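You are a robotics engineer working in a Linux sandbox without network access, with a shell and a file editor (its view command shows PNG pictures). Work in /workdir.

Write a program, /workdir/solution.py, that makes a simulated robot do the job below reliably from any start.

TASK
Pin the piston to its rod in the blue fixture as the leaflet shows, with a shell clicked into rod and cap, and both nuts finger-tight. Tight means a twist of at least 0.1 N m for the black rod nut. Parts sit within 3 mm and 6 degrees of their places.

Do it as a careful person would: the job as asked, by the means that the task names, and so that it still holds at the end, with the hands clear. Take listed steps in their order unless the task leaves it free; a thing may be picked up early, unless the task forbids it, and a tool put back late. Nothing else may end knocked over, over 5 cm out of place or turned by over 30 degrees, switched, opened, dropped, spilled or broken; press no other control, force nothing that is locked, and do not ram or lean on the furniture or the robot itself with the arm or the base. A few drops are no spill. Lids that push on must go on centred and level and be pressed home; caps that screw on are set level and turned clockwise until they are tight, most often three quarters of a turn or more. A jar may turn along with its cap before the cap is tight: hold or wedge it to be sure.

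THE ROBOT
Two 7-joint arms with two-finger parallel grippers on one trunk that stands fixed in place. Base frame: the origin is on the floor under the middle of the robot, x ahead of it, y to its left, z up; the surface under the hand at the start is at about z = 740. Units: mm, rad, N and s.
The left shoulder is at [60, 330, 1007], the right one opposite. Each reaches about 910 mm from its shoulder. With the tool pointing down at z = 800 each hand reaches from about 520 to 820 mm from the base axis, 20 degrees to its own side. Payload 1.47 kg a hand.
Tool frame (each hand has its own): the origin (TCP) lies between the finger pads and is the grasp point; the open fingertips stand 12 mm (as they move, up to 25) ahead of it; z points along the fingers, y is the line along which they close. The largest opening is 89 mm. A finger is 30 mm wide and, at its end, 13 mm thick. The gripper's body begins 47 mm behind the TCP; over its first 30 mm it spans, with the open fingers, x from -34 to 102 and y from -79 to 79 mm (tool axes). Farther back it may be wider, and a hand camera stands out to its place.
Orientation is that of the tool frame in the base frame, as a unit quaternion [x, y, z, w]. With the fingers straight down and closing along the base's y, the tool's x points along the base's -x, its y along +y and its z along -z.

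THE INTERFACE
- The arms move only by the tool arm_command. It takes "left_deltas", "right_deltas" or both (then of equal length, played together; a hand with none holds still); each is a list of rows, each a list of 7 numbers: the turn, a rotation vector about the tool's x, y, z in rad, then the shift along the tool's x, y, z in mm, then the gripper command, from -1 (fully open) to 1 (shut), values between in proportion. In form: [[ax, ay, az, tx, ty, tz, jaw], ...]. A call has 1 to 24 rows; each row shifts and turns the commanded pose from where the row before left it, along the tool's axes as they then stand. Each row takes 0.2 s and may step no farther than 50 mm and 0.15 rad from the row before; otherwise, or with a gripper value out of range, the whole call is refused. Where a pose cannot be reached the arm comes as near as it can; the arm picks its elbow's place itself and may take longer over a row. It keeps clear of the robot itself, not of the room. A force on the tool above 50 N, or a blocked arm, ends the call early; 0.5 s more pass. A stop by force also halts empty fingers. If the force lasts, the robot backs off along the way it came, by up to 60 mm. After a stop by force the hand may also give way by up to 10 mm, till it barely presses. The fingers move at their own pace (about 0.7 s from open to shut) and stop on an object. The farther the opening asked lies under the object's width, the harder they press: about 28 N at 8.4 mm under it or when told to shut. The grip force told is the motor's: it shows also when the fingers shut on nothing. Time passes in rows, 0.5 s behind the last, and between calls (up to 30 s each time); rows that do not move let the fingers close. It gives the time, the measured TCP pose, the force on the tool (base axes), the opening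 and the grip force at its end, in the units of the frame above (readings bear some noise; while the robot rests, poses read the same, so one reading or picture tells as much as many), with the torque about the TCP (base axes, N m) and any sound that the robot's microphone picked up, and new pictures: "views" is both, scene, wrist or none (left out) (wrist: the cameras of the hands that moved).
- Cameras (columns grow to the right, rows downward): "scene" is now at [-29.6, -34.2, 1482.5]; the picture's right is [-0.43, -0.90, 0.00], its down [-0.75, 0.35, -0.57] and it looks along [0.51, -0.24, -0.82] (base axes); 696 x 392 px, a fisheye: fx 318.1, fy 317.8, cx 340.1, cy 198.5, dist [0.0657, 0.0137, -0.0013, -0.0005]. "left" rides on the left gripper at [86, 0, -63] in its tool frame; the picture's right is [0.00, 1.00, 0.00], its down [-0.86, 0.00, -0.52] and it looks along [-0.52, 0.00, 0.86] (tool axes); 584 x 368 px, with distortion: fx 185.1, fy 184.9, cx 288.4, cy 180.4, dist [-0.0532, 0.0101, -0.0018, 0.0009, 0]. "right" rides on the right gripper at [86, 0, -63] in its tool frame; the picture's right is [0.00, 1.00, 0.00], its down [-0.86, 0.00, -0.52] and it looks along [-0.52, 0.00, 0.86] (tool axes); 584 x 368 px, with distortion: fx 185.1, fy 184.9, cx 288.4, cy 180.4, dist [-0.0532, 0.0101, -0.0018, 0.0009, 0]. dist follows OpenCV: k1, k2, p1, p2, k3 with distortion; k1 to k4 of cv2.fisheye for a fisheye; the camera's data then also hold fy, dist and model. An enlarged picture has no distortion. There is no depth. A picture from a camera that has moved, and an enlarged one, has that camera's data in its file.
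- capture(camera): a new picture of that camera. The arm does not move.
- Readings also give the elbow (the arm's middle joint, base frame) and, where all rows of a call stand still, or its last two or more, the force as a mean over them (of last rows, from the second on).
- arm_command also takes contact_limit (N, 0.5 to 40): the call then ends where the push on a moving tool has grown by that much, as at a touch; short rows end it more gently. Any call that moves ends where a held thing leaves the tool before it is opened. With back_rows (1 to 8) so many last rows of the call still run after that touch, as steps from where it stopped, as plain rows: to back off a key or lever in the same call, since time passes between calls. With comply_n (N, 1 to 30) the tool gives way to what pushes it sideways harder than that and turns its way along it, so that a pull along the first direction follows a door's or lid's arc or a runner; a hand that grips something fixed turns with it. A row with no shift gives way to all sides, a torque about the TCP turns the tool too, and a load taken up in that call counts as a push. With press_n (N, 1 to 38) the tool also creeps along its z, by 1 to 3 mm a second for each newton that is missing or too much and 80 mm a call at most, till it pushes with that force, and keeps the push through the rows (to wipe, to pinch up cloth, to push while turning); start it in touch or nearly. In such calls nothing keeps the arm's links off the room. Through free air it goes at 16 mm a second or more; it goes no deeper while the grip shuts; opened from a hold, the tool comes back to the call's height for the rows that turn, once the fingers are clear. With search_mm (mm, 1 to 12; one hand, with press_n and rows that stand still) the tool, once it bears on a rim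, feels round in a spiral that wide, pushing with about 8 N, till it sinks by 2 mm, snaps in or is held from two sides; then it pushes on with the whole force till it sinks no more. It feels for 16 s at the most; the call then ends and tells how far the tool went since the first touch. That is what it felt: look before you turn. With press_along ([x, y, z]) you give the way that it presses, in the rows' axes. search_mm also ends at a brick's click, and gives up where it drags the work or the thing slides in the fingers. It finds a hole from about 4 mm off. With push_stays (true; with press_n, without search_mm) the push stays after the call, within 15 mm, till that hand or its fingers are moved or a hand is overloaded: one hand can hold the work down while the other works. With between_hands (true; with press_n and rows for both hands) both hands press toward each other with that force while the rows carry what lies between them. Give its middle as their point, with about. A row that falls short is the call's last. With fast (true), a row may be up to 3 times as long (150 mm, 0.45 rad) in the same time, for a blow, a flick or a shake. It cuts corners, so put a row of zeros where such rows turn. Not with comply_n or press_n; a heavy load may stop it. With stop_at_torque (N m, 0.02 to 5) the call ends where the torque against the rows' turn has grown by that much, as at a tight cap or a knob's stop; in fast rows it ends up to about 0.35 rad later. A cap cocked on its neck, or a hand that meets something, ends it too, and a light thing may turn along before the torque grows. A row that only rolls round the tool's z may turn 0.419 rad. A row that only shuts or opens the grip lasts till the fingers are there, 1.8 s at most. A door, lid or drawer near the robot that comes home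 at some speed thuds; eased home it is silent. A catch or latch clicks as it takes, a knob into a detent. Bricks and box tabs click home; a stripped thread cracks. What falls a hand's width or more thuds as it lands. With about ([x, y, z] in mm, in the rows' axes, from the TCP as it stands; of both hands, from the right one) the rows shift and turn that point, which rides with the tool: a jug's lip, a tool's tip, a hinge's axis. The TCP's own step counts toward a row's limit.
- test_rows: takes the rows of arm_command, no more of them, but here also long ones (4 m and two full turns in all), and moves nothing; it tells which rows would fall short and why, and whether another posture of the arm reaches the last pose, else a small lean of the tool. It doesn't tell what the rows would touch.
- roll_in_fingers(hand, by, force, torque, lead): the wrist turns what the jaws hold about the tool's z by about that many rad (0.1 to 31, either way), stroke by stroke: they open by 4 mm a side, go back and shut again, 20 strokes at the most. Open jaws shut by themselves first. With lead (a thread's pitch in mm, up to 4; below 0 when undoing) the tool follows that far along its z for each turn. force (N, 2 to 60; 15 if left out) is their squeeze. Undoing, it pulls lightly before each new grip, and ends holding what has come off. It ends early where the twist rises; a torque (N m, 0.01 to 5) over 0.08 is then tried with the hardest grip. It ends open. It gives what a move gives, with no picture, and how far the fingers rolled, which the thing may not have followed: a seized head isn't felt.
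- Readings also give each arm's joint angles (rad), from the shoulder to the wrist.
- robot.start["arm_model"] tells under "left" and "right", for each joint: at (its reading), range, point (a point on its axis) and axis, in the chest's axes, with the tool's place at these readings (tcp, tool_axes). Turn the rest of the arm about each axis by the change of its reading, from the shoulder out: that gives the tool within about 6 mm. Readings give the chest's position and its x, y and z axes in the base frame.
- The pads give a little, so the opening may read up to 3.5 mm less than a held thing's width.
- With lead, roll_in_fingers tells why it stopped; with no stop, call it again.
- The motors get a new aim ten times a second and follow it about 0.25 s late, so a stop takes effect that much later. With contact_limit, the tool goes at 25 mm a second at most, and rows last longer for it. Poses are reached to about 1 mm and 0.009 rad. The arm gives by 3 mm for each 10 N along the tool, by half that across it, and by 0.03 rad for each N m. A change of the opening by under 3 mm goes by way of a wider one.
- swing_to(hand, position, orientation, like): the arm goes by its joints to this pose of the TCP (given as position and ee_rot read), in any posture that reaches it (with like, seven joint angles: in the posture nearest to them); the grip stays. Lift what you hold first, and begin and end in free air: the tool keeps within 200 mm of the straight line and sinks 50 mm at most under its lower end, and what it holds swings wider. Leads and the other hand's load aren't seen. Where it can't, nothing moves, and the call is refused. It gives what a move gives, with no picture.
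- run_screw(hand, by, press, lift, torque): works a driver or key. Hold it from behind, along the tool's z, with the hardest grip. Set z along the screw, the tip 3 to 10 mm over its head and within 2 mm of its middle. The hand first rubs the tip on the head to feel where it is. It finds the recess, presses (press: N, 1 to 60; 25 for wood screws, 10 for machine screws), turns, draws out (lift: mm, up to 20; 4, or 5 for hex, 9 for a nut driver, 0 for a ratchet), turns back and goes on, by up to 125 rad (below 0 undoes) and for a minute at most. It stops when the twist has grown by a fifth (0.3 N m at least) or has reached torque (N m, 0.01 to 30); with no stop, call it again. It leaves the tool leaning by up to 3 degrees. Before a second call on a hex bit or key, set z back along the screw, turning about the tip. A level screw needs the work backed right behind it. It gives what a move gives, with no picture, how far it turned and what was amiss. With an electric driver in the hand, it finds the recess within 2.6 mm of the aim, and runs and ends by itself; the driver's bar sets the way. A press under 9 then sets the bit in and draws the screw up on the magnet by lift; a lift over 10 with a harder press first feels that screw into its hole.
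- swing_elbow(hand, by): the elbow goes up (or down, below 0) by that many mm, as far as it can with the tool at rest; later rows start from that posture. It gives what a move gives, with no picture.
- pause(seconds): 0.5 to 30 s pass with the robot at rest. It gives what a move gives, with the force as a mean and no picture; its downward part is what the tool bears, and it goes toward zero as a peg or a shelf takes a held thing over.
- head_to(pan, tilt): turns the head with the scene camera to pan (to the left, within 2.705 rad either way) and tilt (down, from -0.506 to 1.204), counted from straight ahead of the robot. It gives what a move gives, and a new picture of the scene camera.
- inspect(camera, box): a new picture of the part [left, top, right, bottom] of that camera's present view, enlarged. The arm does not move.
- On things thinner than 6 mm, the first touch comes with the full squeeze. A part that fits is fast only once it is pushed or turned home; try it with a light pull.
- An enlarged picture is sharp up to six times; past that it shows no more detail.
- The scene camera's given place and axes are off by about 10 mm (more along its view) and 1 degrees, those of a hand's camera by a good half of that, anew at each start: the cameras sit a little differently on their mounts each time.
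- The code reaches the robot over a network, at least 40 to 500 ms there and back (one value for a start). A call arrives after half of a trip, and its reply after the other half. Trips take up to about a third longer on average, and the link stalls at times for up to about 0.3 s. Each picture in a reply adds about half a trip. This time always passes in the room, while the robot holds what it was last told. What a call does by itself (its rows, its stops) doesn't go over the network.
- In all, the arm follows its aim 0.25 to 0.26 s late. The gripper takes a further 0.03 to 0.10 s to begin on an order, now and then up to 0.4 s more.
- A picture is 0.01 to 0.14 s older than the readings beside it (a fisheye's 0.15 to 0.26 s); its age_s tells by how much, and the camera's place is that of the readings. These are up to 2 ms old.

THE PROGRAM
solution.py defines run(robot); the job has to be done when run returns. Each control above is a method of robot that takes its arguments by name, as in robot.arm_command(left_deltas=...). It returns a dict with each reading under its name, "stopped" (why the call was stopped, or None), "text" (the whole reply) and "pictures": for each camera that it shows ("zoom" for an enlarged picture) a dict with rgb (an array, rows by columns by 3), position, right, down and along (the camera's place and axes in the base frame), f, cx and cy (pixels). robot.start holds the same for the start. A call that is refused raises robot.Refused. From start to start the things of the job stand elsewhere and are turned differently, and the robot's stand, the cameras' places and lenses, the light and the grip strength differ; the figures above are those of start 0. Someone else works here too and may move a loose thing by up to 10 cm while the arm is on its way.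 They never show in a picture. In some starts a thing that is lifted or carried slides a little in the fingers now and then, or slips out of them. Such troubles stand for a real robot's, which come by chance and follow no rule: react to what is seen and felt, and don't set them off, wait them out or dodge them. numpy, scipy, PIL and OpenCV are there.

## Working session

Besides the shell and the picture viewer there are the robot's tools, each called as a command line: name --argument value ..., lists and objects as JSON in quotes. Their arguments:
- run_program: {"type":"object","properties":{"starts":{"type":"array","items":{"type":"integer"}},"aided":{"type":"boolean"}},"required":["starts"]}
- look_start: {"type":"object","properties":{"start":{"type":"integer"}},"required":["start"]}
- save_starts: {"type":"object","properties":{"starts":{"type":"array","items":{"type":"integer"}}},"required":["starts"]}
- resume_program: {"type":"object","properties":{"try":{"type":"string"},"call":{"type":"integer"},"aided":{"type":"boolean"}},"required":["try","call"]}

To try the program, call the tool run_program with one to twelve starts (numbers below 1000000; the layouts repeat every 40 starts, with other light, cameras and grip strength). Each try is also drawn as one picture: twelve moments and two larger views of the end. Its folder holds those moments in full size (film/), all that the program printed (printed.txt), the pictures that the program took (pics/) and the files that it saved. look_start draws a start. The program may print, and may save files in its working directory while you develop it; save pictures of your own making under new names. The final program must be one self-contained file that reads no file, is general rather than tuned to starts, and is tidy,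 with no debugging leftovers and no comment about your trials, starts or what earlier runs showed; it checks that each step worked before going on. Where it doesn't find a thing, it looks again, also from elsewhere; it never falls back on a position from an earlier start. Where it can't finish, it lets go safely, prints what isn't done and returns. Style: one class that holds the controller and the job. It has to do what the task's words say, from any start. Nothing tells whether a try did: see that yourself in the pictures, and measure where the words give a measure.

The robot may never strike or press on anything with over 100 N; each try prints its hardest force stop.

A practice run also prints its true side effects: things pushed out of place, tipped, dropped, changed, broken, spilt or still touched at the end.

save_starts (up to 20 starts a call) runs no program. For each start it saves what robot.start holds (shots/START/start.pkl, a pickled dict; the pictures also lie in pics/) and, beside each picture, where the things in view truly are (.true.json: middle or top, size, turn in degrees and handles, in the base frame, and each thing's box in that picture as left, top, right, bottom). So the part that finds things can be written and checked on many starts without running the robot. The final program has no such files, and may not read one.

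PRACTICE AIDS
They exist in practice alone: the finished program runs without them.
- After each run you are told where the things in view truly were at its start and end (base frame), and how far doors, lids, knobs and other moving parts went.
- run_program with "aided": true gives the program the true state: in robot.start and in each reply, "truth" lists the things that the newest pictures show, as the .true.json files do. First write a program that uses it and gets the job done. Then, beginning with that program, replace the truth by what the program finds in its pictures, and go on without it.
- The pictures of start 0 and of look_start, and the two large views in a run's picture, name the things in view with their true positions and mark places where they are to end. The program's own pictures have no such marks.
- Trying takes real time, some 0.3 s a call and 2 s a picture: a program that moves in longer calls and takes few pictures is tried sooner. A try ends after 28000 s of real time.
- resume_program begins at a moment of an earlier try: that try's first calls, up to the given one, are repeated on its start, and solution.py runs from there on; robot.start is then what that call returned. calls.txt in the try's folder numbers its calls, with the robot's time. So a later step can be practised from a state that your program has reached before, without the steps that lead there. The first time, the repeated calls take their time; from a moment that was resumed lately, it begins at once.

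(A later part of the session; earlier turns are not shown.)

```bash
cd /workdir && cat src/c_vision.py src/d_arm.py
```

```text
# ---------------------------------------------------------------- pictures

def colour_channels(rgb):
    """Brightness, redness and yellowness, on scales that make differences independent of the exposure."""
    light = np.log(cv2.GaussianBlur(rgb.astype(np.float32), (0, 0), 0.8) + 20)
    return np.dstack([light.mean(2), 2 * (light[..., 0] - light[..., 1]), 2 * (light[..., 1] - light[..., 2])])


def make_view(picture, correction, gap):
    """A picture of the hand's camera, with the corrected camera pose."""
    given = squared(picture['position'], [picture[axis] for axis in ('right', 'down', 'along')])
    return Record(rgb=picture['rgb'], channels=colour_channels(picture['rgb']), f=picture['f'],
                  centre=(picture['cx'], picture['cy']), bend=picture.get('dist'), given=given,
                  camera=given @ correction, tool=given @ inv(CAMERA), gap=round(gap, 1), ridges={})


def project(view, points):
    local = apply(inv(view.camera), points)
    flat = local[..., :2] / np.maximum(local[..., 2:], 1e-3)
    if view.bend is not None:
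        square = np.minimum((flat ** 2).sum(-1, keepdims=True), 9)
        flat = flat * (1 + view.bend[0] * square + view.bend[1] * square ** 2)
    return flat * view.f + view.centre


def inside(view, pixels, border=4):
    return ((pixels > border) & (pixels < np.array(view.rgb.shape[1::-1]) - 1 - border)).all(-1)


def sample(image, pixels, how=cv2.INTER_LINEAR):
    pixels = pixels.astype(np.float32)
    return cv2.remap(image, pixels[..., 0], pixels[..., 1], how, borderMode=cv2.BORDER_REPLICATE)


def magnification(view, point):
    """Pixels for each mm at that point."""
    return view.f / max(apply(inv(view.camera), point)[Z], 20)


def expected_edges(view, shape, pose, step, screens):
    """Where the shape's edges should show: their points, pixels and normals in the picture."""
    points, directions = outline(shape, pose, view.camera[:3, 3], step, screens)
    pixels = project(view, points)
    along = project(view, points + 0.1 * directions) - pixels
    normals = along[:, ::-1] * (-1, 1) / np.maximum(norm(along, axis=1), 1e-9)[:, None]
    keep = inside(view, pixels)
    return points[keep], pixels[keep], normals[keep]


def nearest_edges(view, pixels, normals, reach):
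    """For each expected edge: how far along its normal the likeliest real one lies, and how strong that is."""
    steps = np.arange(-int(reach) - 3, int(reach) + 4)
    across = pixels[:, None] + steps[:, None] * normals[:, None]
    along = normals[:, None, ::-1] * (1.5, -1.5)
    profile = sum(sample(view.channels, across + side * along, cv2.INTER_CUBIC) for side in (-1, 0, 1)) / 3
    slope = norm(profile[:, 2:] - profile[:, :-2], axis=2) / 2
    before, here, after = slope[:, :-2], slope[:, 1:-1], slope[:, 2:]
    peak = (here >= before) & (here > after) & (here > 0.012)
    place = np.where(peak, steps[2:-2] + 0.5 * (before - after) / np.minimum(before - 2 * here + after, -1e-9), 0)
    merit = peak * np.minimum(here, 0.1) ** 0.7 * np.exp(-2 * (place / reach) ** 2)
    best = np.arange(len(pixels)), merit.argmax(1)
    return place[best], here[best] * peak[best]


def ridge_maps(view, shrink):
    """Edge strength in twelve directions, in a picture shrunk by that factor."""
    if shrink not in view.ridges:
        small = cv2.GaussianBlur(view.channels, (0, 0), 0.5 * shrink)[::shrink, ::shrink]
        down, right = np.gradient(small, axis=(0, 1))
        slopes = np.array([norm(np.cos(a) * right + np.sin(a) * down, axis=2) for a in np.arange(12) * np.pi / 12])
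        ridges = np.maximum(slopes - 1.5 * np.roll(slopes, 6, axis=0) - 0.01, 0)
        view.ridges[shrink] = (ridges / (ridges + 0.06)).astype(np.float32)
    return view.ridges[shrink]


def slide(view, shape, pose, reach, screens=(), plane=None):
    """Slides the shape (within the plane that has this normal) to where its edges fit best. Gives pose and merit."""
    middle = apply(pose, shape.points.mean(0))
    scale = magnification(view, middle)
    shrink = max(2, int(round(0.8 * scale)))
    size = norm(np.ptp(shape.points, axis=0))
    _, pixels, normals = expected_edges(view, shape, pose, max(1.5, size / 30), screens)
    if len(pixels) < 12:
        return pose, 0.0
    ridges, span = ridge_maps(view, shrink), int(reach * scale / shrink) + 1
    columns, rows = np.round(pixels / shrink).astype(int).T
    directions = np.round(np.arctan2(normals[:, 1], normals[:, 0]) * 12 / np.pi).astype(int) % 12
    total = np.zeros((2 * span + 1, 2 * span + 1), np.float32)
    for direction, row, column in zip(directions, rows, columns):
        top, left = max(0, span - row), max(0, span - column)
        window = ridges[direction, row - span + top:row + span + 1, column - span + left:column + span + 1]
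        total[top:top + window.shape[0], left:left + window.shape[1]] += window
    row, column = np.unravel_index(total.argmax(), total.shape)
    pixel = project(view, middle) + shrink * np.array([column - span, row - span])
    eye, ray = view.camera[:3, 3], view.camera[:3, :3] @ np.r_[(pixel - view.centre) / view.f, 1]
    plane = ray if plane is None else plane
    return frame(eye + ray * ((middle - eye) @ plane) / (ray @ plane) - middle) @ pose, total.max() / len(pixels)


def fit(views, shape, pose, spread, screens=(), basis=None, reaches=(1.6, 0.9, 0.5, 0.4)):
    """Refines a pose on the edges in the views.

    spread tells how far (mm, degrees) the pose may be off along and about the axes of basis. The result holds the
    pose, the share of the expected edges that were found, how many there were, and the weight of the measurement.
    """
    middle = apply(pose, shape.points.mean(0))
    basis = frame(middle) if basis is None else basis
    prior = np.diag(1 / np.r_[spread[:3], np.radians(spread[3:])] ** 2)
    step = np.clip(norm(np.ptp(shape.points, axis=0)) / 70, 0.5, 2)
    total, result = np.zeros(6), Record(pose=pose, share=0.0, count=0, weight=np.zeros((6, 6)))
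    for reach in reaches:
        slopes, misses, strengths, limits = [], [], [], []
        for view in views:
            points, pixels, normals = expected_edges(view, shape, result.pose, step, screens(view))
            if len(points) < 12:
                continue
            scale = magnification(view, middle)
            miss, strength = nearest_edges(view, pixels, normals, max(reach * scale, 2))
            local = apply(inv(view.camera), points)
            push = np.c_[normals, -(normals * local[:, :2]).sum(1) / local[:, 2]] * view.f / local[:, 2:] / scale
            push = push @ view.camera[:3, :3].T @ basis[:3, :3]
            slopes.append(np.c_[push, np.cross(apply(inv(basis), points), push)])
            misses.append(miss / scale)
            strengths.append(strength)
            limits.append(np.full(len(miss), max(0.45, 1.3 / scale)))
        if not slopes:
            return result
        slopes, misses, strengths, limits = map(np.concatenate, (slopes, misses, strengths, limits))
        change = np.zeros(6)
        for _ in range(5):
            trust = np.minimum(strengths / 0.06, 1) / (1 + ((misses - slopes @ change) / (reach / 2.5)) ** 2)
            weighted = slopes.T * trust * 1500 / max(len(trust), 100)
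            change = np.linalg.solve(weighted @ slopes + prior, weighted @ misses - prior @ total)
        total += change
        found = (strengths > 0.02) & (abs(misses - slopes @ change) < limits)
        result = Record(pose=basis @ twist(total) @ inv(basis) @ pose, share=found.mean(), count=len(found),
                        weight=weighted @ slopes)
    return result


def find_mat(view):
    """Where the fixture stands, judged by the red mat; None if no mat shows."""
    cell, rim = 4, 8
    xs, ys = np.arange(100, 1000, cell), np.arange(-900, 300, cell)
    points = np.stack(np.broadcast_arrays(xs[:, None], ys, TABLE), -1)
    pixels = project(view, points)
    light, red, _ = np.moveaxis(sample(view.channels, pixels), -1, 0)
    votes = np.where(red > 0.4, 1, -1) * (inside(view, pixels) & (light > np.log(55)))
    mat = np.ones(((MAT[1] - MAT[0]) // cell, (MAT[3] - MAT[2]) // cell))
    pattern = np.pad(mat, rim, constant_values=-1).astype(np.float32)
    merit = cv2.matchTemplate(votes.astype(np.float32), pattern, cv2.TM_CCORR)
    i, j = np.unravel_index(merit.argmax(), merit.shape)
    return shift(xs[i + rim] - MAT[0], ys[j + rim] - MAT[2], TABLE) if merit.max() > 0.35 * mat.size else None


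def solve_camera(sightings, fingers, bench):
    """The camera's true place on the hand and the fixture's pose, from fits of the fixture and the fingers.

    Each fit is a (view, result) pair whose weight refers to the axes of the thing that was fitted.
    """
    def whitener(result, noise):
        scatter = inv(result.weight + 1e-3 * np.eye(6)) + np.diag(np.repeat(noise, 3) ** 2)
        return inv(np.linalg.cholesky(scatter))

    def errors(values):
        correction, fixture = twist(values[:6]), bench @ twist(values[6:])
        rows = [values / np.array([8, 8, 8, 0.015, 0.015, 0.015, 50, 50, 0.2, 1e-4, 1e-4, 0.05])]
        for pairs, noise in ((sightings, (0.3, 0.0007)), (fingers, (0.1, 0.002))):
            for view, result in pairs:
                seen = view.given @ correction @ inv(view.camera) @ result.pose
                rows.append(whitener(result, noise) @ untwist(inv(view.tool if pairs is fingers else fixture) @ seen))
        return np.concatenate(rows)

    bench = frame((*bench[:2, 3], TABLE)) @ turn(Z, np.degrees(untwist(bench)[5]))
    values = np.zeros(12)
    for _ in range(4):
        now = errors(values)
        slopes = np.array([errors(values + 1e-5 * unit) - now for unit in np.eye(12)]).T / 1e-5
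        values -= np.linalg.lstsq(slopes, now, rcond=None)[0]
    return twist(values[:6]), bench @ twist(values[6:]), np.sqrt(np.mean(errors(values) ** 2))


def join_views(views):
    """One picture made of enlarged ones that were taken from the same place."""
    f = max(view.f for view in views)
    corners = np.concatenate([(np.array([(0, 0), view.rgb.shape[1::-1]]) - view.centre) * f / view.f for view in views])
    centre, size = -corners.min(0), tuple(np.ptp(corners, axis=0).astype(int).tolist())
    total = 0
    for view in views:
        scale = f / view.f
        rows, columns = (np.minimum(np.arange(n), np.arange(n)[::-1]) + 1e-3 for n in view.rgb.shape[:2])
        weighted = np.dstack([view.rgb, np.ones(view.rgb.shape[:2])]) * np.minimum(rows[:, None], columns)[..., None]
        total = total + cv2.warpAffine(weighted, np.c_[scale * np.eye(2), centre - scale * np.array(view.centre)], size)
    rgb = (total[..., :3] / np.maximum(total[..., 3:], 1e-6)).astype(np.uint8)
    return Record(**{**vars(views[0]), 'rgb': rgb, 'channels': colour_channels(rgb), 'f': f, 'centre': centre,
                     'ridges': {}})


def silhouette(view, shape, pose, grow):
    """A window of the picture, the pixels in it that the shape covers, and these grown by so many pixels."""
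    pixels = np.round(project(view, apply(pose, shape.points))).astype(np.int32)
    low = np.clip(pixels.min(0) - grow, 0, np.array(view.rgb.shape[1::-1]) - 1)
    high = np.clip(pixels.max(0) + grow + 1, low + 1, view.rgb.shape[1::-1])
    mask = np.zeros((high - low)[::-1], np.uint8)
    for corners in (pixels - low).astype(np.int32)[shape.faces]:
        cv2.fillConvexPoly(mask, corners, 1)
    return np.s_[low[1]:high[1], low[0]:high[0]], mask > 0, cv2.dilate(mask, np.ones((2 * grow + 1,) * 2)) > 0


def blank_out(maps, view, shape, pose):
    window, _, grown = silhouette(view, shape, pose, 3)
    for marks in maps.values():
        marks[window] &= ~grown


def on_plane(view, pixels, level):
    """Where the rays through the pixels meet a level plane."""
    rays = np.insert((pixels - view.centre) / view.f, 2, 1, axis=-1) @ view.camera[:3, :3].T
    return view.camera[:3, 3] + rays * (level - view.camera[Z, 3]) / np.minimum(rays[..., 2:], -1e-3)


def colour_maps(view, bench):
    """Where steel and copper stand out against the table, and where they could."""
    pixels = np.dstack(np.indices(view.rgb.shape[:2])[::-1])
    x, y, _ = np.moveaxis(apply(inv(bench), on_plane(view, pixels, bench[Z, 3])), -1, 0)
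    free = (view.rgb.any(-1) & (x > MAT[0] + 2) & (x < MAT[1] - 2) & (y > MAT[2] + 2)
            & (y < np.where(abs(x) < 43, 316, 276)))
    on_mat, beside = free & (y < MAT[3] - 2), free & (y > MAT[3] + 18)
    mat = np.median(view.channels[on_mat & (view.channels[..., 1] > 0.4)], 0)
    light, red, yellow = np.moveaxis(view.channels - mat, -1, 0)
    dark = light < (np.median(light[beside]) if beside.any() else 0.4) - 0.25
    copper = free & (red > -0.4) & (yellow > 0.27)
    shown = on_mat | (free & dark) | copper
    steel = shown & (red < -0.35)
    return dict(steel=steel, copper=copper, both=steel | copper, shown=shown)


def judge(view, kind, pose, maps, screens):
    """Fits a part that stands on something level, and rates how well its edges and its colour are borne out."""
    result = fit([view], kind.shape, pose, (3, 3, 0.2, 0.2, 0.2, 6), lambda _: screens,
                 reaches=(*np.geomspace(max(3, kind.size / 30), 2, 3), 1.3, 1))
    window, body, grown = silhouette(view, kind.shape, result.pose, 6)
    colour, shown, rim = maps[kind.colour][window], maps['shown'][window], grown & ~body
    cover = (colour & body).sum() / max((shown & body).sum(), 0.5 * body.sum(), 1)
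    result.merit = result.share * cover * (1 - (colour & rim).sum() / max(rim.sum(), 1))
    return result


def candidates(view, kind, maps, screens, level):
    """Likely poses of a part on the table, in any of the ways that it can rest."""
    size = kind.size * view.f / (view.camera[Z, 3] - level)
    near, around = (cv2.blur(maps[kind.colour].astype(np.float32), (int(share * size),) * 2) for share in (0.6, 1.4))
    density = near - around
    for _ in range(kind.spots):
        row, column = np.unravel_index(density.argmax(), density.shape)
        if density[row, column] < 0.04:
            return
        cv2.circle(density, (int(column), int(row)), int(0.6 * size), 0, -1)
        for rank, rest in enumerate(kind.rests):
            middle = apply(rest, kind.middle)
            spot = on_plane(view, np.array([column, row]), level + middle[Z]) - (0, 0, middle[Z])
            tries = [slide(view, kind.shape, frame(spot) @ turn(Z, yaw) @ shift(*-middle[:2]) @ rest, 0.3 * kind.size,
                           screens, plane=np.eye(3)[Z]) for yaw in headings(kind, rest, min(15, 900 / kind.size))]
            for pose, _ in sorted(tries, key=lambda found: -found[1])[:2]:
                yield pose, rank


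# ---------------------------------------------------------------- the arm

def make_arm(start):
    model, chest = start['arm_model']['right'], squared(start['chest position'], start['chest axes'])
    axes = np.array(model['axis']) @ chest[:3, :3].T
    axes /= norm(axes, axis=1)[:, None]
    tool = squared(model['tcp'], model['tool_axes'])
    return Record(at=np.array(model['at']), limits=np.array(model['range']), points=apply(chest, model['point']),
                  axes=axes, cross=np.cross(np.eye(3), axes[:, None]), tool=chest @ tool)


def forward(arm, joints):
    """Tool pose, joint points, joint axes and Jacobian (lengths in units of 300 mm) for each set of joint angles."""
    rotation, origin = np.tile(np.eye(3), (len(joints), 1, 1)), np.zeros((len(joints), 3))
    points, axes = np.empty((2, len(joints), 7, 3))
    for i, (angle, cross) in enumerate(zip((joints - arm.at).T[..., None, None], arm.cross)):
        points[:, i], axes[:, i] = rotation @ arm.points[i] + origin, rotation @ arm.axes[i]
        rotation = rotation @ (np.eye(3) + np.sin(angle) * cross + (1 - np.cos(angle)) * (cross @ cross))
        origin = points[:, i] - rotation @ arm.points[i]
    tool = np.tile(np.eye(4), (len(joints), 1, 1))
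    tool[:, :3, :3], tool[:, :3, 3] = rotation, origin
    tool = tool @ arm.tool
    jacobian = np.concatenate([np.cross(axes, tool[:, None, :3, 3] - points) / 300, axes], 2).swapaxes(1, 2)
    return tool, points, axes, jacobian


def pursue(arm, joints, targets, rounds):
    """Moves the joints toward the targets by the least change, as the robot does. Gives joints and the miss in mm."""
    for _ in range(rounds):
        tool, _, _, jacobian = forward(arm, joints)
        spin = Rotation.from_matrix(targets[:, :3, :3] @ tool[:, :3, :3].swapaxes(1, 2)).as_rotvec()
        error = np.c_[(targets[:, :3, 3] - tool[:, :3, 3]) / 300, spin]
        back = jacobian.swapaxes(1, 2)
        change = (back @ np.linalg.solve(jacobian @ back + 2e-4 * np.eye(6), error[..., None]))[..., 0]
        joints = joints + change * np.minimum(1, 0.5 / (abs(change).max(1, keepdims=True) + 1e-9))
    return joints, 300 * norm(error, axis=1)


def follow(arm, joints, ways):
    """The joint angles along each of the dense ways, and where the arm keeps to it."""
    track, kept = [], []
    for targets in ways.swapaxes(0, 1):
        joints, miss = pursue(arm, joints, targets, 2)
        track.append(joints)
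        kept.append(miss < 8)
    return np.stack(track, 1), np.stack(kept, 1)


def postures(arm, targets):
    """Several sets of joint angles for each target (elbow in five places, wrist both ways), and which reach it."""
    wrist = targets[:, :3, 3] - 250 * targets[:, :3, Z] - arm.points[0]
    seeds = np.array([(*shoulder, 1.6, *hand) for hand in ((0, 1.2, 0), (2.2, -0.6, 0), (-2.2, -0.6, 0))
                      for shoulder in ((0, 0.2, 0), (1, 0.6, -0.9), (-1, 0.6, 0.9), (-1, -0.6, 0.9), (1, -0.5, -0.9))])
    joints = (seeds + np.arctan2(wrist[:, Y], wrist[:, X])[:, None, None] * np.eye(7)[0]).reshape(-1, 7)
    targets = np.repeat(targets, len(seeds), axis=0)
    rest = forward(arm, joints)[0][:, :3, :3].swapaxes(1, 2) @ targets[:, :3, :3]
    joints[:, 6] = np.arctan2(rest[:, 1, 0] - rest[:, 0, 1], rest[:, 0, 0] + rest[:, 1, 1])
    joints, miss = pursue(arm, joints, targets, 14)
    joints[:, ::2] = (joints[:, ::2] + np.pi) % (2 * np.pi) - np.pi
    return joints.reshape(-1, len(seeds), 7), (miss < 1).reshape(-1, len(seeds))


def ease(arm, joints, obstacles):
    """Room for the links, travel left in the joints and agility, each 0 where it runs out and 1 where it is ample."""
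    flat = joints.reshape(-1, 7)
    tool, points, axes, jacobian = forward(arm, flat)
    elbow, wrist, flange = points[:, 3], points[:, 4], points[:, 6]
    forearm, aside = [wrist - back * axes[:, 4] for back in (80, 160, 240)], -70 * axes[:, 3]
    links = np.stack([elbow, elbow + aside, (elbow + forearm[2]) / 2 + aside, forearm[2] + aside, *forearm,
                      wrist - 40 * axes[:, 5], wrist + 25 * axes[:, 5], flange - 95 * axes[:, 6],
                      flange - 30 * axes[:, 6]], 1)
    room = (point_distance(links, obstacles).min(2) - (60, 62, 62, 62, 65, 55, 55, 50, 55, 55, 45)).min(1)
    hand = (tool[:, None] @ np.array([[0, 0, -10, 1], [95, 0, -80, 1], [0, 55, -65, 1], [0, -55, -65, 1],
                                      [0, 0, -130, 1]])[..., None])[..., :3, 0]
    upper = np.stack([arm.points[0] + share * (points[:, 2] - arm.points[0]) for share in (0, 0.35, 0.7)], 1)
    column = np.broadcast_to(arm.points[0] - np.outer((80, 170, 260), (0, 0, 1)), upper.shape)
    for outer, inner, apart in ((hand, np.concatenate([upper, column, links[:, 3:7]], 1), 85),
                                (links[:, 7:], np.concatenate([upper, column], 1), 115)):
        room = np.minimum(room, norm(outer[:, :, None] - inner[:, None], axis=3).min((1, 2)) - apart)
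    travel = np.minimum(flat - arm.limits[:, 0], arm.limits[:, 1] - flat).min(1)
    agility = np.sqrt(np.maximum(np.linalg.eigvalsh(jacobian @ jacobian.swapaxes(1, 2))[:, 0], 0))
    return np.array([(room - 5) / 55, (travel - 0.12) / 0.45, (agility - 0.08) / 0.15]).reshape(3, *joints.shape[:-1])


def strain(arm, joints, obstacles):
    """How awkward each posture is; infinite where it must not be used."""
    margins = ease(arm, joints, obstacles)
    return np.where(margins.min(0) < 0, np.inf, 3 * (np.maximum(1 - margins, 0) ** 2).sum(0))


def best_postures(arm, ways, obstacles, near):
    """For each way, the cost of the easiest posture in which the arm can follow it, and its first joint angles.

    The ways lie close together, so those that end turned alike are rated once.
    """
    _, distinct, alike = np.unique(np.round(ways[:, -1, :3, :3].reshape(-1, 9) + 1e-4, 1), True, True, axis=0)
    joints, reached = postures(arm, ways[distinct, -1])
    cost = np.where(reached, strain(arm, joints, obstacles), np.inf)
    extra = 0.15 * norm(joints - near, axis=2) + 0.25 * abs(joints[..., 4])
    cost[np.argsort(np.argsort(cost + extra)) >= 4] = np.inf
    way, seed = np.nonzero(np.isfinite(cost))
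    if len(way):
        track, kept = follow(arm, joints[way, seed], densify(ways[distinct, ::-1], 35)[way])
        joints[way, seed] = track[:, -1]
        cost[way, seed] = np.where(kept, strain(arm, track, obstacles), np.inf).max(1)
    best = alike, (cost + extra).argmin(1)[alike]
    return (cost + extra)[best], pursue(arm, joints[best], ways[:, 0], 3)[0]


def swing_pieces(arm, start, end):
    """Splits a move by the joints into pieces short enough to stay near their chords; gives the ends of these."""
    for count in range(1, 6):
        joints = np.linspace(start, end, 8 * count + 1)
        places = forward(arm, joints)[0][:, :3, 3]
        pieces = [places[8 * i:8 * i + 9] for i in range(count)]
        if all(norm(p - np.linspace(p[0], p[-1], 9), axis=1).max() < 120 and p[:, Z].min() > p[::8, Z].min() - 30
               for p in pieces):
            break
    return joints[8::8]
```

```bash
cd /workdir && cat src/e_job.py
```

```text
# ---------------------------------------------------------------- the job

PARKED = shift(380, 380, 1100)
ROBOT_ITSELF = blocks([block(-90, 40, -50, 50, 700, 1600), block(-100, 500, 250, 480, 1050, 1450),
                       block(-50, 150, 240, 420, 700, 1300), block(-100, 160, -500, 500, 600, 740)])
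LITTER = blocks([block(-290, 125, -227, 320, 0, 40)])
STANDOFF, LIFT = 65, 40


def lowering(poses):
    """Paths that lower a part to these poses."""
    return np.stack([shift(z=LIFT) @ poses, poses], 1)


class PistonJob:
    """Drives the right arm through the leaflet's steps. A step that goes wrong raises RuntimeError."""

    def __init__(self, robot):
        self.robot, self.reply = robot, robot.start
        self.arm = make_arm(robot.start)
        self.lens = robot.start['pictures']['right']
        self.correction = np.eye(4)     # from the camera's given pose to its true one
        self.bias = np.eye(4)           # from the tool's reading to its pose in the last picture
        self.bench = None               # pose of the fixture
        self.jaw = -1.0
        self.random = np.random.default_rng(0)
        self.held = self.grip = None
        kinds = dict(piston=piston_kind(), rod=rod_kind(), pin=pin_kind(), cap=cap_kind(), shell=shell_kind(),
                     nut=nut_kind())
        self.parts = [Record(name=name, kind=kinds[name], pose=None, in_hand=None, seated=False)
                      for name in ('piston', 'rod', 'cap', 'pin', 'shell', 'shell', 'nut', 'nut')]

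    # ------------------------------------------------------------ controller

    def call(self, control, **arguments):
        try:
            reply = getattr(self.robot, control)(**arguments)
        except self.robot.Refused as refusal:
            raise RuntimeError(f'{control} was refused: {refusal}') from None
        self.reply = {**self.reply, **reply}
        return reply

    def reading(self, hand='right'):
        return frame(self.reply[f'{hand}_position'], Rotation.from_quat(self.reply[f'{hand}_ee_rot']).as_matrix())

    def tool(self):
        reading = self.reading()
        return frame(reading[:3, 3] + self.bias[:3, 3], self.bias[:3, :3] @ reading[:3, :3])

    def joints(self):
        return np.array(self.reply['right_joint angles'])

    def gap(self):
        return float(np.clip(self.reply['right_finger_gap'], 0, WIDEST))

    @staticmethod
    def rows(corners, step, jaw):
        poses = densify(np.array([corners]), step, 0.13)[0]
        return [[*np.roll(untwist(inv(a) @ b), 3).tolist(), jaw] for a, b in zip(poses, poses[1:])]

    def send(self, rows, hand='right', **options):
        """Plays rows; tells why they were stopped, if they were."""
        for first in range(0, len(rows), 24):
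            stopped = self.call('arm_command', **{f'{hand}_deltas': rows[first:first + 24]}, **options)['stopped']
            if stopped:
                return stopped
        return None

    def move(self, *corners, step=40, **options):
        """Goes straight from corner to corner and makes sure of arriving."""
        for attempt in range(2):
            stopped = self.send(self.rows([self.tool(), *corners], step, self.jaw), **options)
            distance, angle = offset(self.tool(), corners[-1])
            if stopped or distance > 25:
                raise RuntimeError(f'a move ended {distance:.0f} mm short: {stopped}')
            if distance < 5 and angle < 2:
                return
            corners = corners[-1:]
        raise RuntimeError('the arm does not reach its aim')

    def glide(self, target):
        """Goes straight to a target in legs that are each aimed anew, which takes out the arm's lag."""
        way = densify(np.array([[self.tool(), target]]), 1)[0]
        for short in (9, 3, 0):
            if short == 0 or len(way) > short + 4:
                self.move(way[-1 - short], step=12)

    def set_gap(self, gap):
        self.jaw = float(np.clip(1 - 2 * gap / WIDEST, -1, 1))
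        self.send([[0, 0, 0, 0, 0, 0, self.jaw]])

    def swing(self, target, joints):
        position, axes = target[:3, 3] - self.bias[:3, 3], self.bias[:3, :3].T @ target[:3, :3]
        stopped = self.call('swing_to', hand='right', position=position.tolist(), like=joints.tolist(),
                            orientation=Rotation.from_matrix(axes).as_quat().tolist())['stopped']
        if stopped:
            raise RuntimeError(f'a swing was stopped: {stopped}')

    # ------------------------------------------------------------ finding a way

    def obstacles(self, without=(), aloft=False):
        """All that the hand must keep clear of; aloft, or while a part is missing, that is all low on the table."""
        parts = [part for part in self.parts if part is not self.held and not any(part is other for other in without)]
        placed = [(SURROUNDINGS, self.bench), (FIXTURE.boxes, self.bench), (PIN_HOLDER.boxes, self.bench @ HOLDER),
                  (ROBOT_ITSELF, np.eye(4)), *((part.kind.boxes, part.pose) for part in parts if part.pose is not None)]
        if aloft or any(part.pose is None for part in parts):
            placed.append((LITTER, self.bench))
        return gather(placed)

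    def hand_and_load(self):
        load = [(self.held.kind.boxes, self.held.in_hand)] if self.held else []
        return gather([(hand_boxes(round(self.gap())), np.eye(4)), *load])

    def in_free_air(self, poses, margin):
        """Whether the hand and its load are clear of everything, and the load is over the table's free part."""
        free = clearance(poses, self.hand_and_load(), self.obstacles(aloft=True), far=margin + 1) > margin
        x, y, _ = np.moveaxis(apply(inv(self.bench), poses[..., :3, 3]), -1, 0)
        return free & (x > MAT[0] + 15) & (y < MAT[3] + 15) if self.held else free

    def gateways(self, pose, joints):
        """Places in free air to which straight ways lead from a pose, with their joint angles and distances."""
        directions = [-pose[:3, Z], (0, 0, 1), (-0.6, 0, 0.8), (0, 0.6, 0.8), (0, -0.6, 0.8), (0.5, -0.5, 0.7), (-1, 0, 0)]
        lengths, fixed = np.arange(0, 241, 10), self.obstacles()
        ways = np.array([[frame(length * np.array(d)) @ pose for length in lengths] for d in directions])
        track, kept = follow(self.arm, np.tile(joints, (len(ways), 1)), ways)
        margins, room = ease(self.arm, track, fixed), clearance(ways, self.hand_and_load(), fixed, far=6)
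        kept &= (margins > np.minimum(margins[..., :1], 0) - 0.1).all(0) & (room > room[:, :1] - 2)
        free = np.logical_and.accumulate(kept, 1) & (margins.min(0) > 0) & self.in_free_air(ways, 18)
        free &= np.cumsum(free, 1) % 5 == 1
        free[1:, 0] = False
        return ways[free], track[free], lengths[free.nonzero()[1]]

    def passable(self, tracks):
        """Which of these dense tracks of joint angles the arm can run through with its load."""
        good = ease(self.arm, tracks, self.obstacles()).min((0, 2)) > 0
        for some in (np.s_[3::6], np.s_[:]):
            if good.any():
                tools = forward(self.arm, tracks[good, some].reshape(-1, 7))[0]
                good[good] = self.in_free_air(tools, 14).reshape(good.sum(), -1).all(1)
        return good

    def swingable(self, starts, ends):
        return self.passable(np.linspace(starts, ends, 36, axis=1))

    def detour(self, start, end):
        """Postures, one or two, by way of which the arm can swing from start to end; None if none are found."""
        first, last = forward(self.arm, np.array([start, end]))[0][:, :3, 3]
        for spread in (0.15, 0.4, 0.8):
            shares = self.random.uniform(0.2, 0.8, (120, 1))
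            vias = start + shares * (end - start) + self.random.normal(0, spread, (120, 7))
            aims = forward(self.arm, vias)[0]
            aims[:, :3, 3] = first + shares * (last - first) + self.random.normal((0, 0, 40), 70, (120, 3))
            vias = pursue(self.arm, vias, aims, 4)[0]
            vias = vias[ease(self.arm, vias, self.obstacles()).min(0) > 0.3]
            near, far = (vias[self.swingable(joints + 0 * vias, vias)] if len(vias) else vias for joints in (start, end))
            if len(near) and len(far):
                length = norm(near - start, axis=1)[:, None] + norm(near[:, None] - far, axis=2) + norm(far - end, axis=1)
                i, j = np.unravel_index(np.argsort(length + 0.5 * (near[:, None] != far).any(2), axis=None)[:60], length.shape)
                for k in np.flatnonzero(self.swingable(near[i], far[j])):
                    return [near[i[k]]] if (near[i[k]] == far[j[k]]).all() else [near[i[k]], far[j[k]]]
        return None

    def route(self, target, joints):
        """A way to the target: the gateways out and in, and the postures between them unless rows lead across."""
        (outs, starts, away), (ins, ends, back) = self.gateways(self.tool(), self.joints()), self.gateways(target, joints)
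        length = away[:, None] + 0.5 * norm(outs[:, None, :3, 3] - ins[:, :3, 3], axis=2) + back
        order = np.argsort(length, axis=None)
        for first in range(0, min(length.size, 160), 20):
            i, j = np.unravel_index(order[first:first + 20], length.shape)
            tracks, kept = follow(self.arm, starts[i], densify(np.stack([outs[i], ins[j]], 1), 15, 0.08))
            straight = kept.all(1) & (abs(tracks[:, -1] - ends[j]).max(1) < 0.2)
            if straight.any():
                for k in np.flatnonzero(straight)[self.passable(tracks[straight])]:
                    return outs[i[k]], ins[j[k]], []
            for k in np.flatnonzero(self.swingable(starts[i], ends[j])):
                return outs[i[k]], ins[j[k]], [starts[i[k]], ends[j[k]]]
        for i, j in zip(*np.unravel_index(order[np.arange(5) * len(order) // 10], length.shape)) if len(order) else ():
            vias = self.detour(starts[i], ends[j])
            if vias:
                return outs[i], ins[j], [starts[i], *vias, ends[j]]
        raise RuntimeError('no clear way leads there')

    def travel(self, target, joints):
        """Brings the hand through free air to the target, arriving in the given posture."""
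        out, gateway, postures = self.route(target, joints)
        step = 25 if self.held else 40
        if not postures:
            self.move(out, gateway, target, step=step)
            return
        if offset(self.tool(), out)[0] > 4:
            self.move(out, step=step)
        stops = np.concatenate([swing_pieces(self.arm, a, b) for a, b in zip(postures, postures[1:])])
        for pose, like in zip([*forward(self.arm, stops)[0][:-1], gateway], stops):
            self.swing(pose, like)
        if offset(self.tool(), target)[0] > 4:
            self.move(target, step=step)

    # ------------------------------------------------------------ looking

    def take(self, reply, camera):
        view = make_view(reply['pictures'][camera], self.correction, self.gap())
        reading = self.reading()
        self.bias = frame(view.tool[:3, 3] - reading[:3, 3], view.tool[:3, :3] @ reading[:3, :3].T)
        return view

    def look(self, points, margin=8):
        """An enlarged picture that holds the points, with so many mm around them."""
        lens = self.lens
        wide = Record(camera=self.tool() @ CAMERA @ self.correction, f=lens['f'], centre=(lens['cx'], lens['cy']),
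                      bend=lens['dist'])
        pixels, size = project(wide, points), np.array(lens['rgb'].shape[1::-1])
        half = np.maximum(np.ptp(pixels, axis=0) / 2 + margin * magnification(wide, np.mean(points, 0)), size / 14)
        half = np.minimum(half, size / 2 - 1)
        middle = np.clip((pixels.min(0) + pixels.max(0)) / 2, half, size - 1 - half)
        box = np.r_[middle - half, middle + half].round().astype(int).tolist()
        return self.take(self.call('inspect', camera='right', box=box), 'zoom')

    def face(self, point, stances):
        """Points the camera at a place from the first easy one of the (azimuth, tilt, distance) stances."""
        poses = np.array([frame(point, (hand_axes(azimuth, tilt) @ CAMERA)[:3, :3]) @ shift(z=-distance) @ inv(CAMERA)
                          for azimuth, tilt, distance in stances])
        fixed = self.obstacles()
        cost, joints = best_postures(self.arm, poses[:, None], fixed, self.joints())
        cost += 0.3 * np.arange(len(poses))
        cost[clearance(poses, self.hand_and_load(), fixed) < 19] = np.inf
        if np.isfinite(cost.min()):
            self.travel(poses[cost.argmin()], joints[cost.argmin()])
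        return np.isfinite(cost.min())

    def screens(self, view, without=()):
        """What may hide a part in this view."""
        things = [(finger_shapes(view.gap).whole, view.tool), (FIXTURE.shape, self.bench),
                  (PIN_HOLDER.shape, self.bench @ HOLDER)]
        for part in self.parts:
            pose = view.tool @ part.in_hand if part is self.held else part.pose
            if pose is not None and not any(part is other for other in without):
                things.append((part.kind.shape, pose))
        return things

    # ------------------------------------------------------------ getting ready

    def park_left_arm(self):
        start = self.reading('left')
        for _ in range(2):
            self.send(self.rows([self.reading('left'), frame(PARKED[:3, 3], start[:3, :3])], 45, -1.0), hand='left')
            if self.reading('left')[Y, 3] > PARKED[Y, 3] - 30:
                return
        raise RuntimeError('the left arm does not get out of the way')

    def find_bench(self):
        view = make_view(self.lens, self.correction, WIDEST)
        for x, y in ((0, 0), (60, 60), (-60, 60), (0, 60)):
            if x or y:
                self.move(shift(x, y) @ self.tool())
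                view = self.take(self.call('capture', camera='right'), 'right')
            self.bench = find_mat(view)
            if self.bench is not None:
                return
        raise RuntimeError('the mat with the fixture is not to be seen')

    def sight_fixture(self):
        """Fits the fixture, wherever the camera's error puts it in the picture."""
        view = self.look(apply(self.bench, FIXTURE.shape.points), margin=22)
        screens = [(finger_shapes(view.gap).whole, view.tool)]
        pose, _ = slide(view, FIXTURE.shape, self.bench, 35, screens)
        result = fit([view], FIXTURE.shape, pose, (15, 15, 15, 2, 2, 2), lambda _: screens, basis=pose,
                     reaches=(5, 3.5, 2.5, 1.6, 1, 0.7))
        return view, result

    def sight_fingers(self):
        shapes = finger_shapes(round(self.gap(), 1))
        view = self.look(apply(self.tool(), shapes.plates.points), margin=4)
        pose = view.camera @ inv(CAMERA @ self.correction)
        pose, _ = slide(view, shapes.plates, pose, 4, [(shapes.links, pose)])
        return view, fit([view], shapes.plates, pose, (3, 3, 3, 0.3, 0.3, 0.3), lambda _: [(shapes.links, pose)],
                         basis=pose, reaches=(1.2, 0.8, 0.5, 0.4))

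    def calibrate(self):
        """Finds the fixture and the camera's true place on the hand."""
        sightings, fingers, misfit = [], [], np.inf
        for azimuth, tilt in ((0, 45), (-60, 45), (-90, 15), (60, 15), (0, 5), (-30, 25), (30, 35), (-60, 0)):
            stances = [(azimuth * share, tilt + more, distance) for share in (1, 0.7) for more in (0, -10, 10)
                       for distance in (260, 310)]
            if not self.face(apply(self.bench, (0, 0, 70)), stances):
                continue
            view, result = self.sight_fixture()
            if result.share > 0.5:
                sightings.append((view, result))
                self.correction, self.bench, misfit = solve_camera(sightings, fingers, self.bench)
            if len(sightings) >= 5 and misfit < 2:
                break
        else:
            raise RuntimeError('the fixture cannot be measured')
        for y in (40, 110, -30):
            self.face(apply(self.bench, (-110, y, 0)), [(0, 25, 230), (0, 10, 230), (-40, 20, 230)])
            for gap in (WIDEST, 30):
                self.set_gap(gap)
                view, result = self.sight_fingers()
                if result.share > 0.5:
                    fingers.append((view, result))
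            self.set_gap(WIDEST)
            if fingers:
                break
        self.correction, self.bench, _ = solve_camera(sightings, fingers, self.bench)

    # ------------------------------------------------------------ finding the parts

    def find_parts(self, view, wanted):
        """Checks that the wanted parts lie where they were, and searches the view for those that do not."""
        maps, screens = colour_maps(view, self.bench), self.screens(view, without=wanted)
        holder = screens.pop(2)
        for shape, pose in screens:
            blank_out(maps, view, shape, pose)
        fixed = self.obstacles(without=self.parts)

        def accept(part, results):
            best = max(results, key=lambda result: result.merit, default=None)
            part.pose = best.pose if best and best.merit > 0.35 and best.share > 0.6 else None
            if part.pose is not None:
                screens.append((part.kind.shape, part.pose))
                blank_out(maps, view, *screens[-1])

        screens.append(holder)
        for part in wanted:
            last = self.bench @ HOLDER @ shift(z=27) if part.pose is None and part.name == 'pin' else part.pose
            accept(part, [] if last is None else [judge(view, part.kind, last, maps, screens)])
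        blank_out(maps, view, *holder)
        for part in wanted:
            if part.pose is None:
                results = []
                for pose, unusual in candidates(view, part.kind, maps, screens, self.bench[Z, 3]):
                    if clearance(shift(z=4) @ pose, part.kind.boxes, fixed) > -5:
                        results.append(judge(view, part.kind, pose, maps, screens))
                        results[-1].merit *= 0.75 if unusual else 1
                accept(part, results)

    def survey(self):
        """Brings the places of the loose parts up to date, looking from elsewhere while one is missing."""
        wanted = [part for part in self.parts if not part.seated]
        for x, y in ((-190, 30), (-150, -110), (-150, 150), (-250, 0)):
            stances = [(0, tilt, distance) for distance in (450, 410, 370) for tilt in (15, 5)]
            if self.face(apply(self.bench, (x, y, 0)), stances):
                views = [self.look(apply(self.bench, [(a, b, 0) for a in xs for b in ys]), margin=0)
                         for xs in ((-290, -60), (-110, 125)) for ys in ((-215, 80), (20, 320))]
                self.find_parts(join_views(views), wanted)
                wanted = [part for part in wanted if part.pose is None]
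                if not wanted:
                    return
        raise RuntimeError(f'the {wanted[0].name} is not to be seen')

    def measure(self, part, spread, basis=None):
        """Fits a part from close by; spread tells how far it may be from where it is thought to be."""
        pose = self.tool() @ part.in_hand if part is self.held else part.pose
        view = self.look(apply(pose, part.kind.shape.points))
        if part is self.held:
            pose, basis = view.tool @ part.in_hand, view.tool
        screens = self.screens(view, without=[part])
        starts = [pose, slide(view, part.kind.shape, pose, 6, screens, None if part is self.held else np.eye(3)[Z])[0]]
        return max((fit([view], part.kind.shape, start, spread, lambda _: screens, basis,
                        reaches=(2.5, 1.6, 1, 0.6, 0.4)) for start in starts), key=lambda result: result.share)
```

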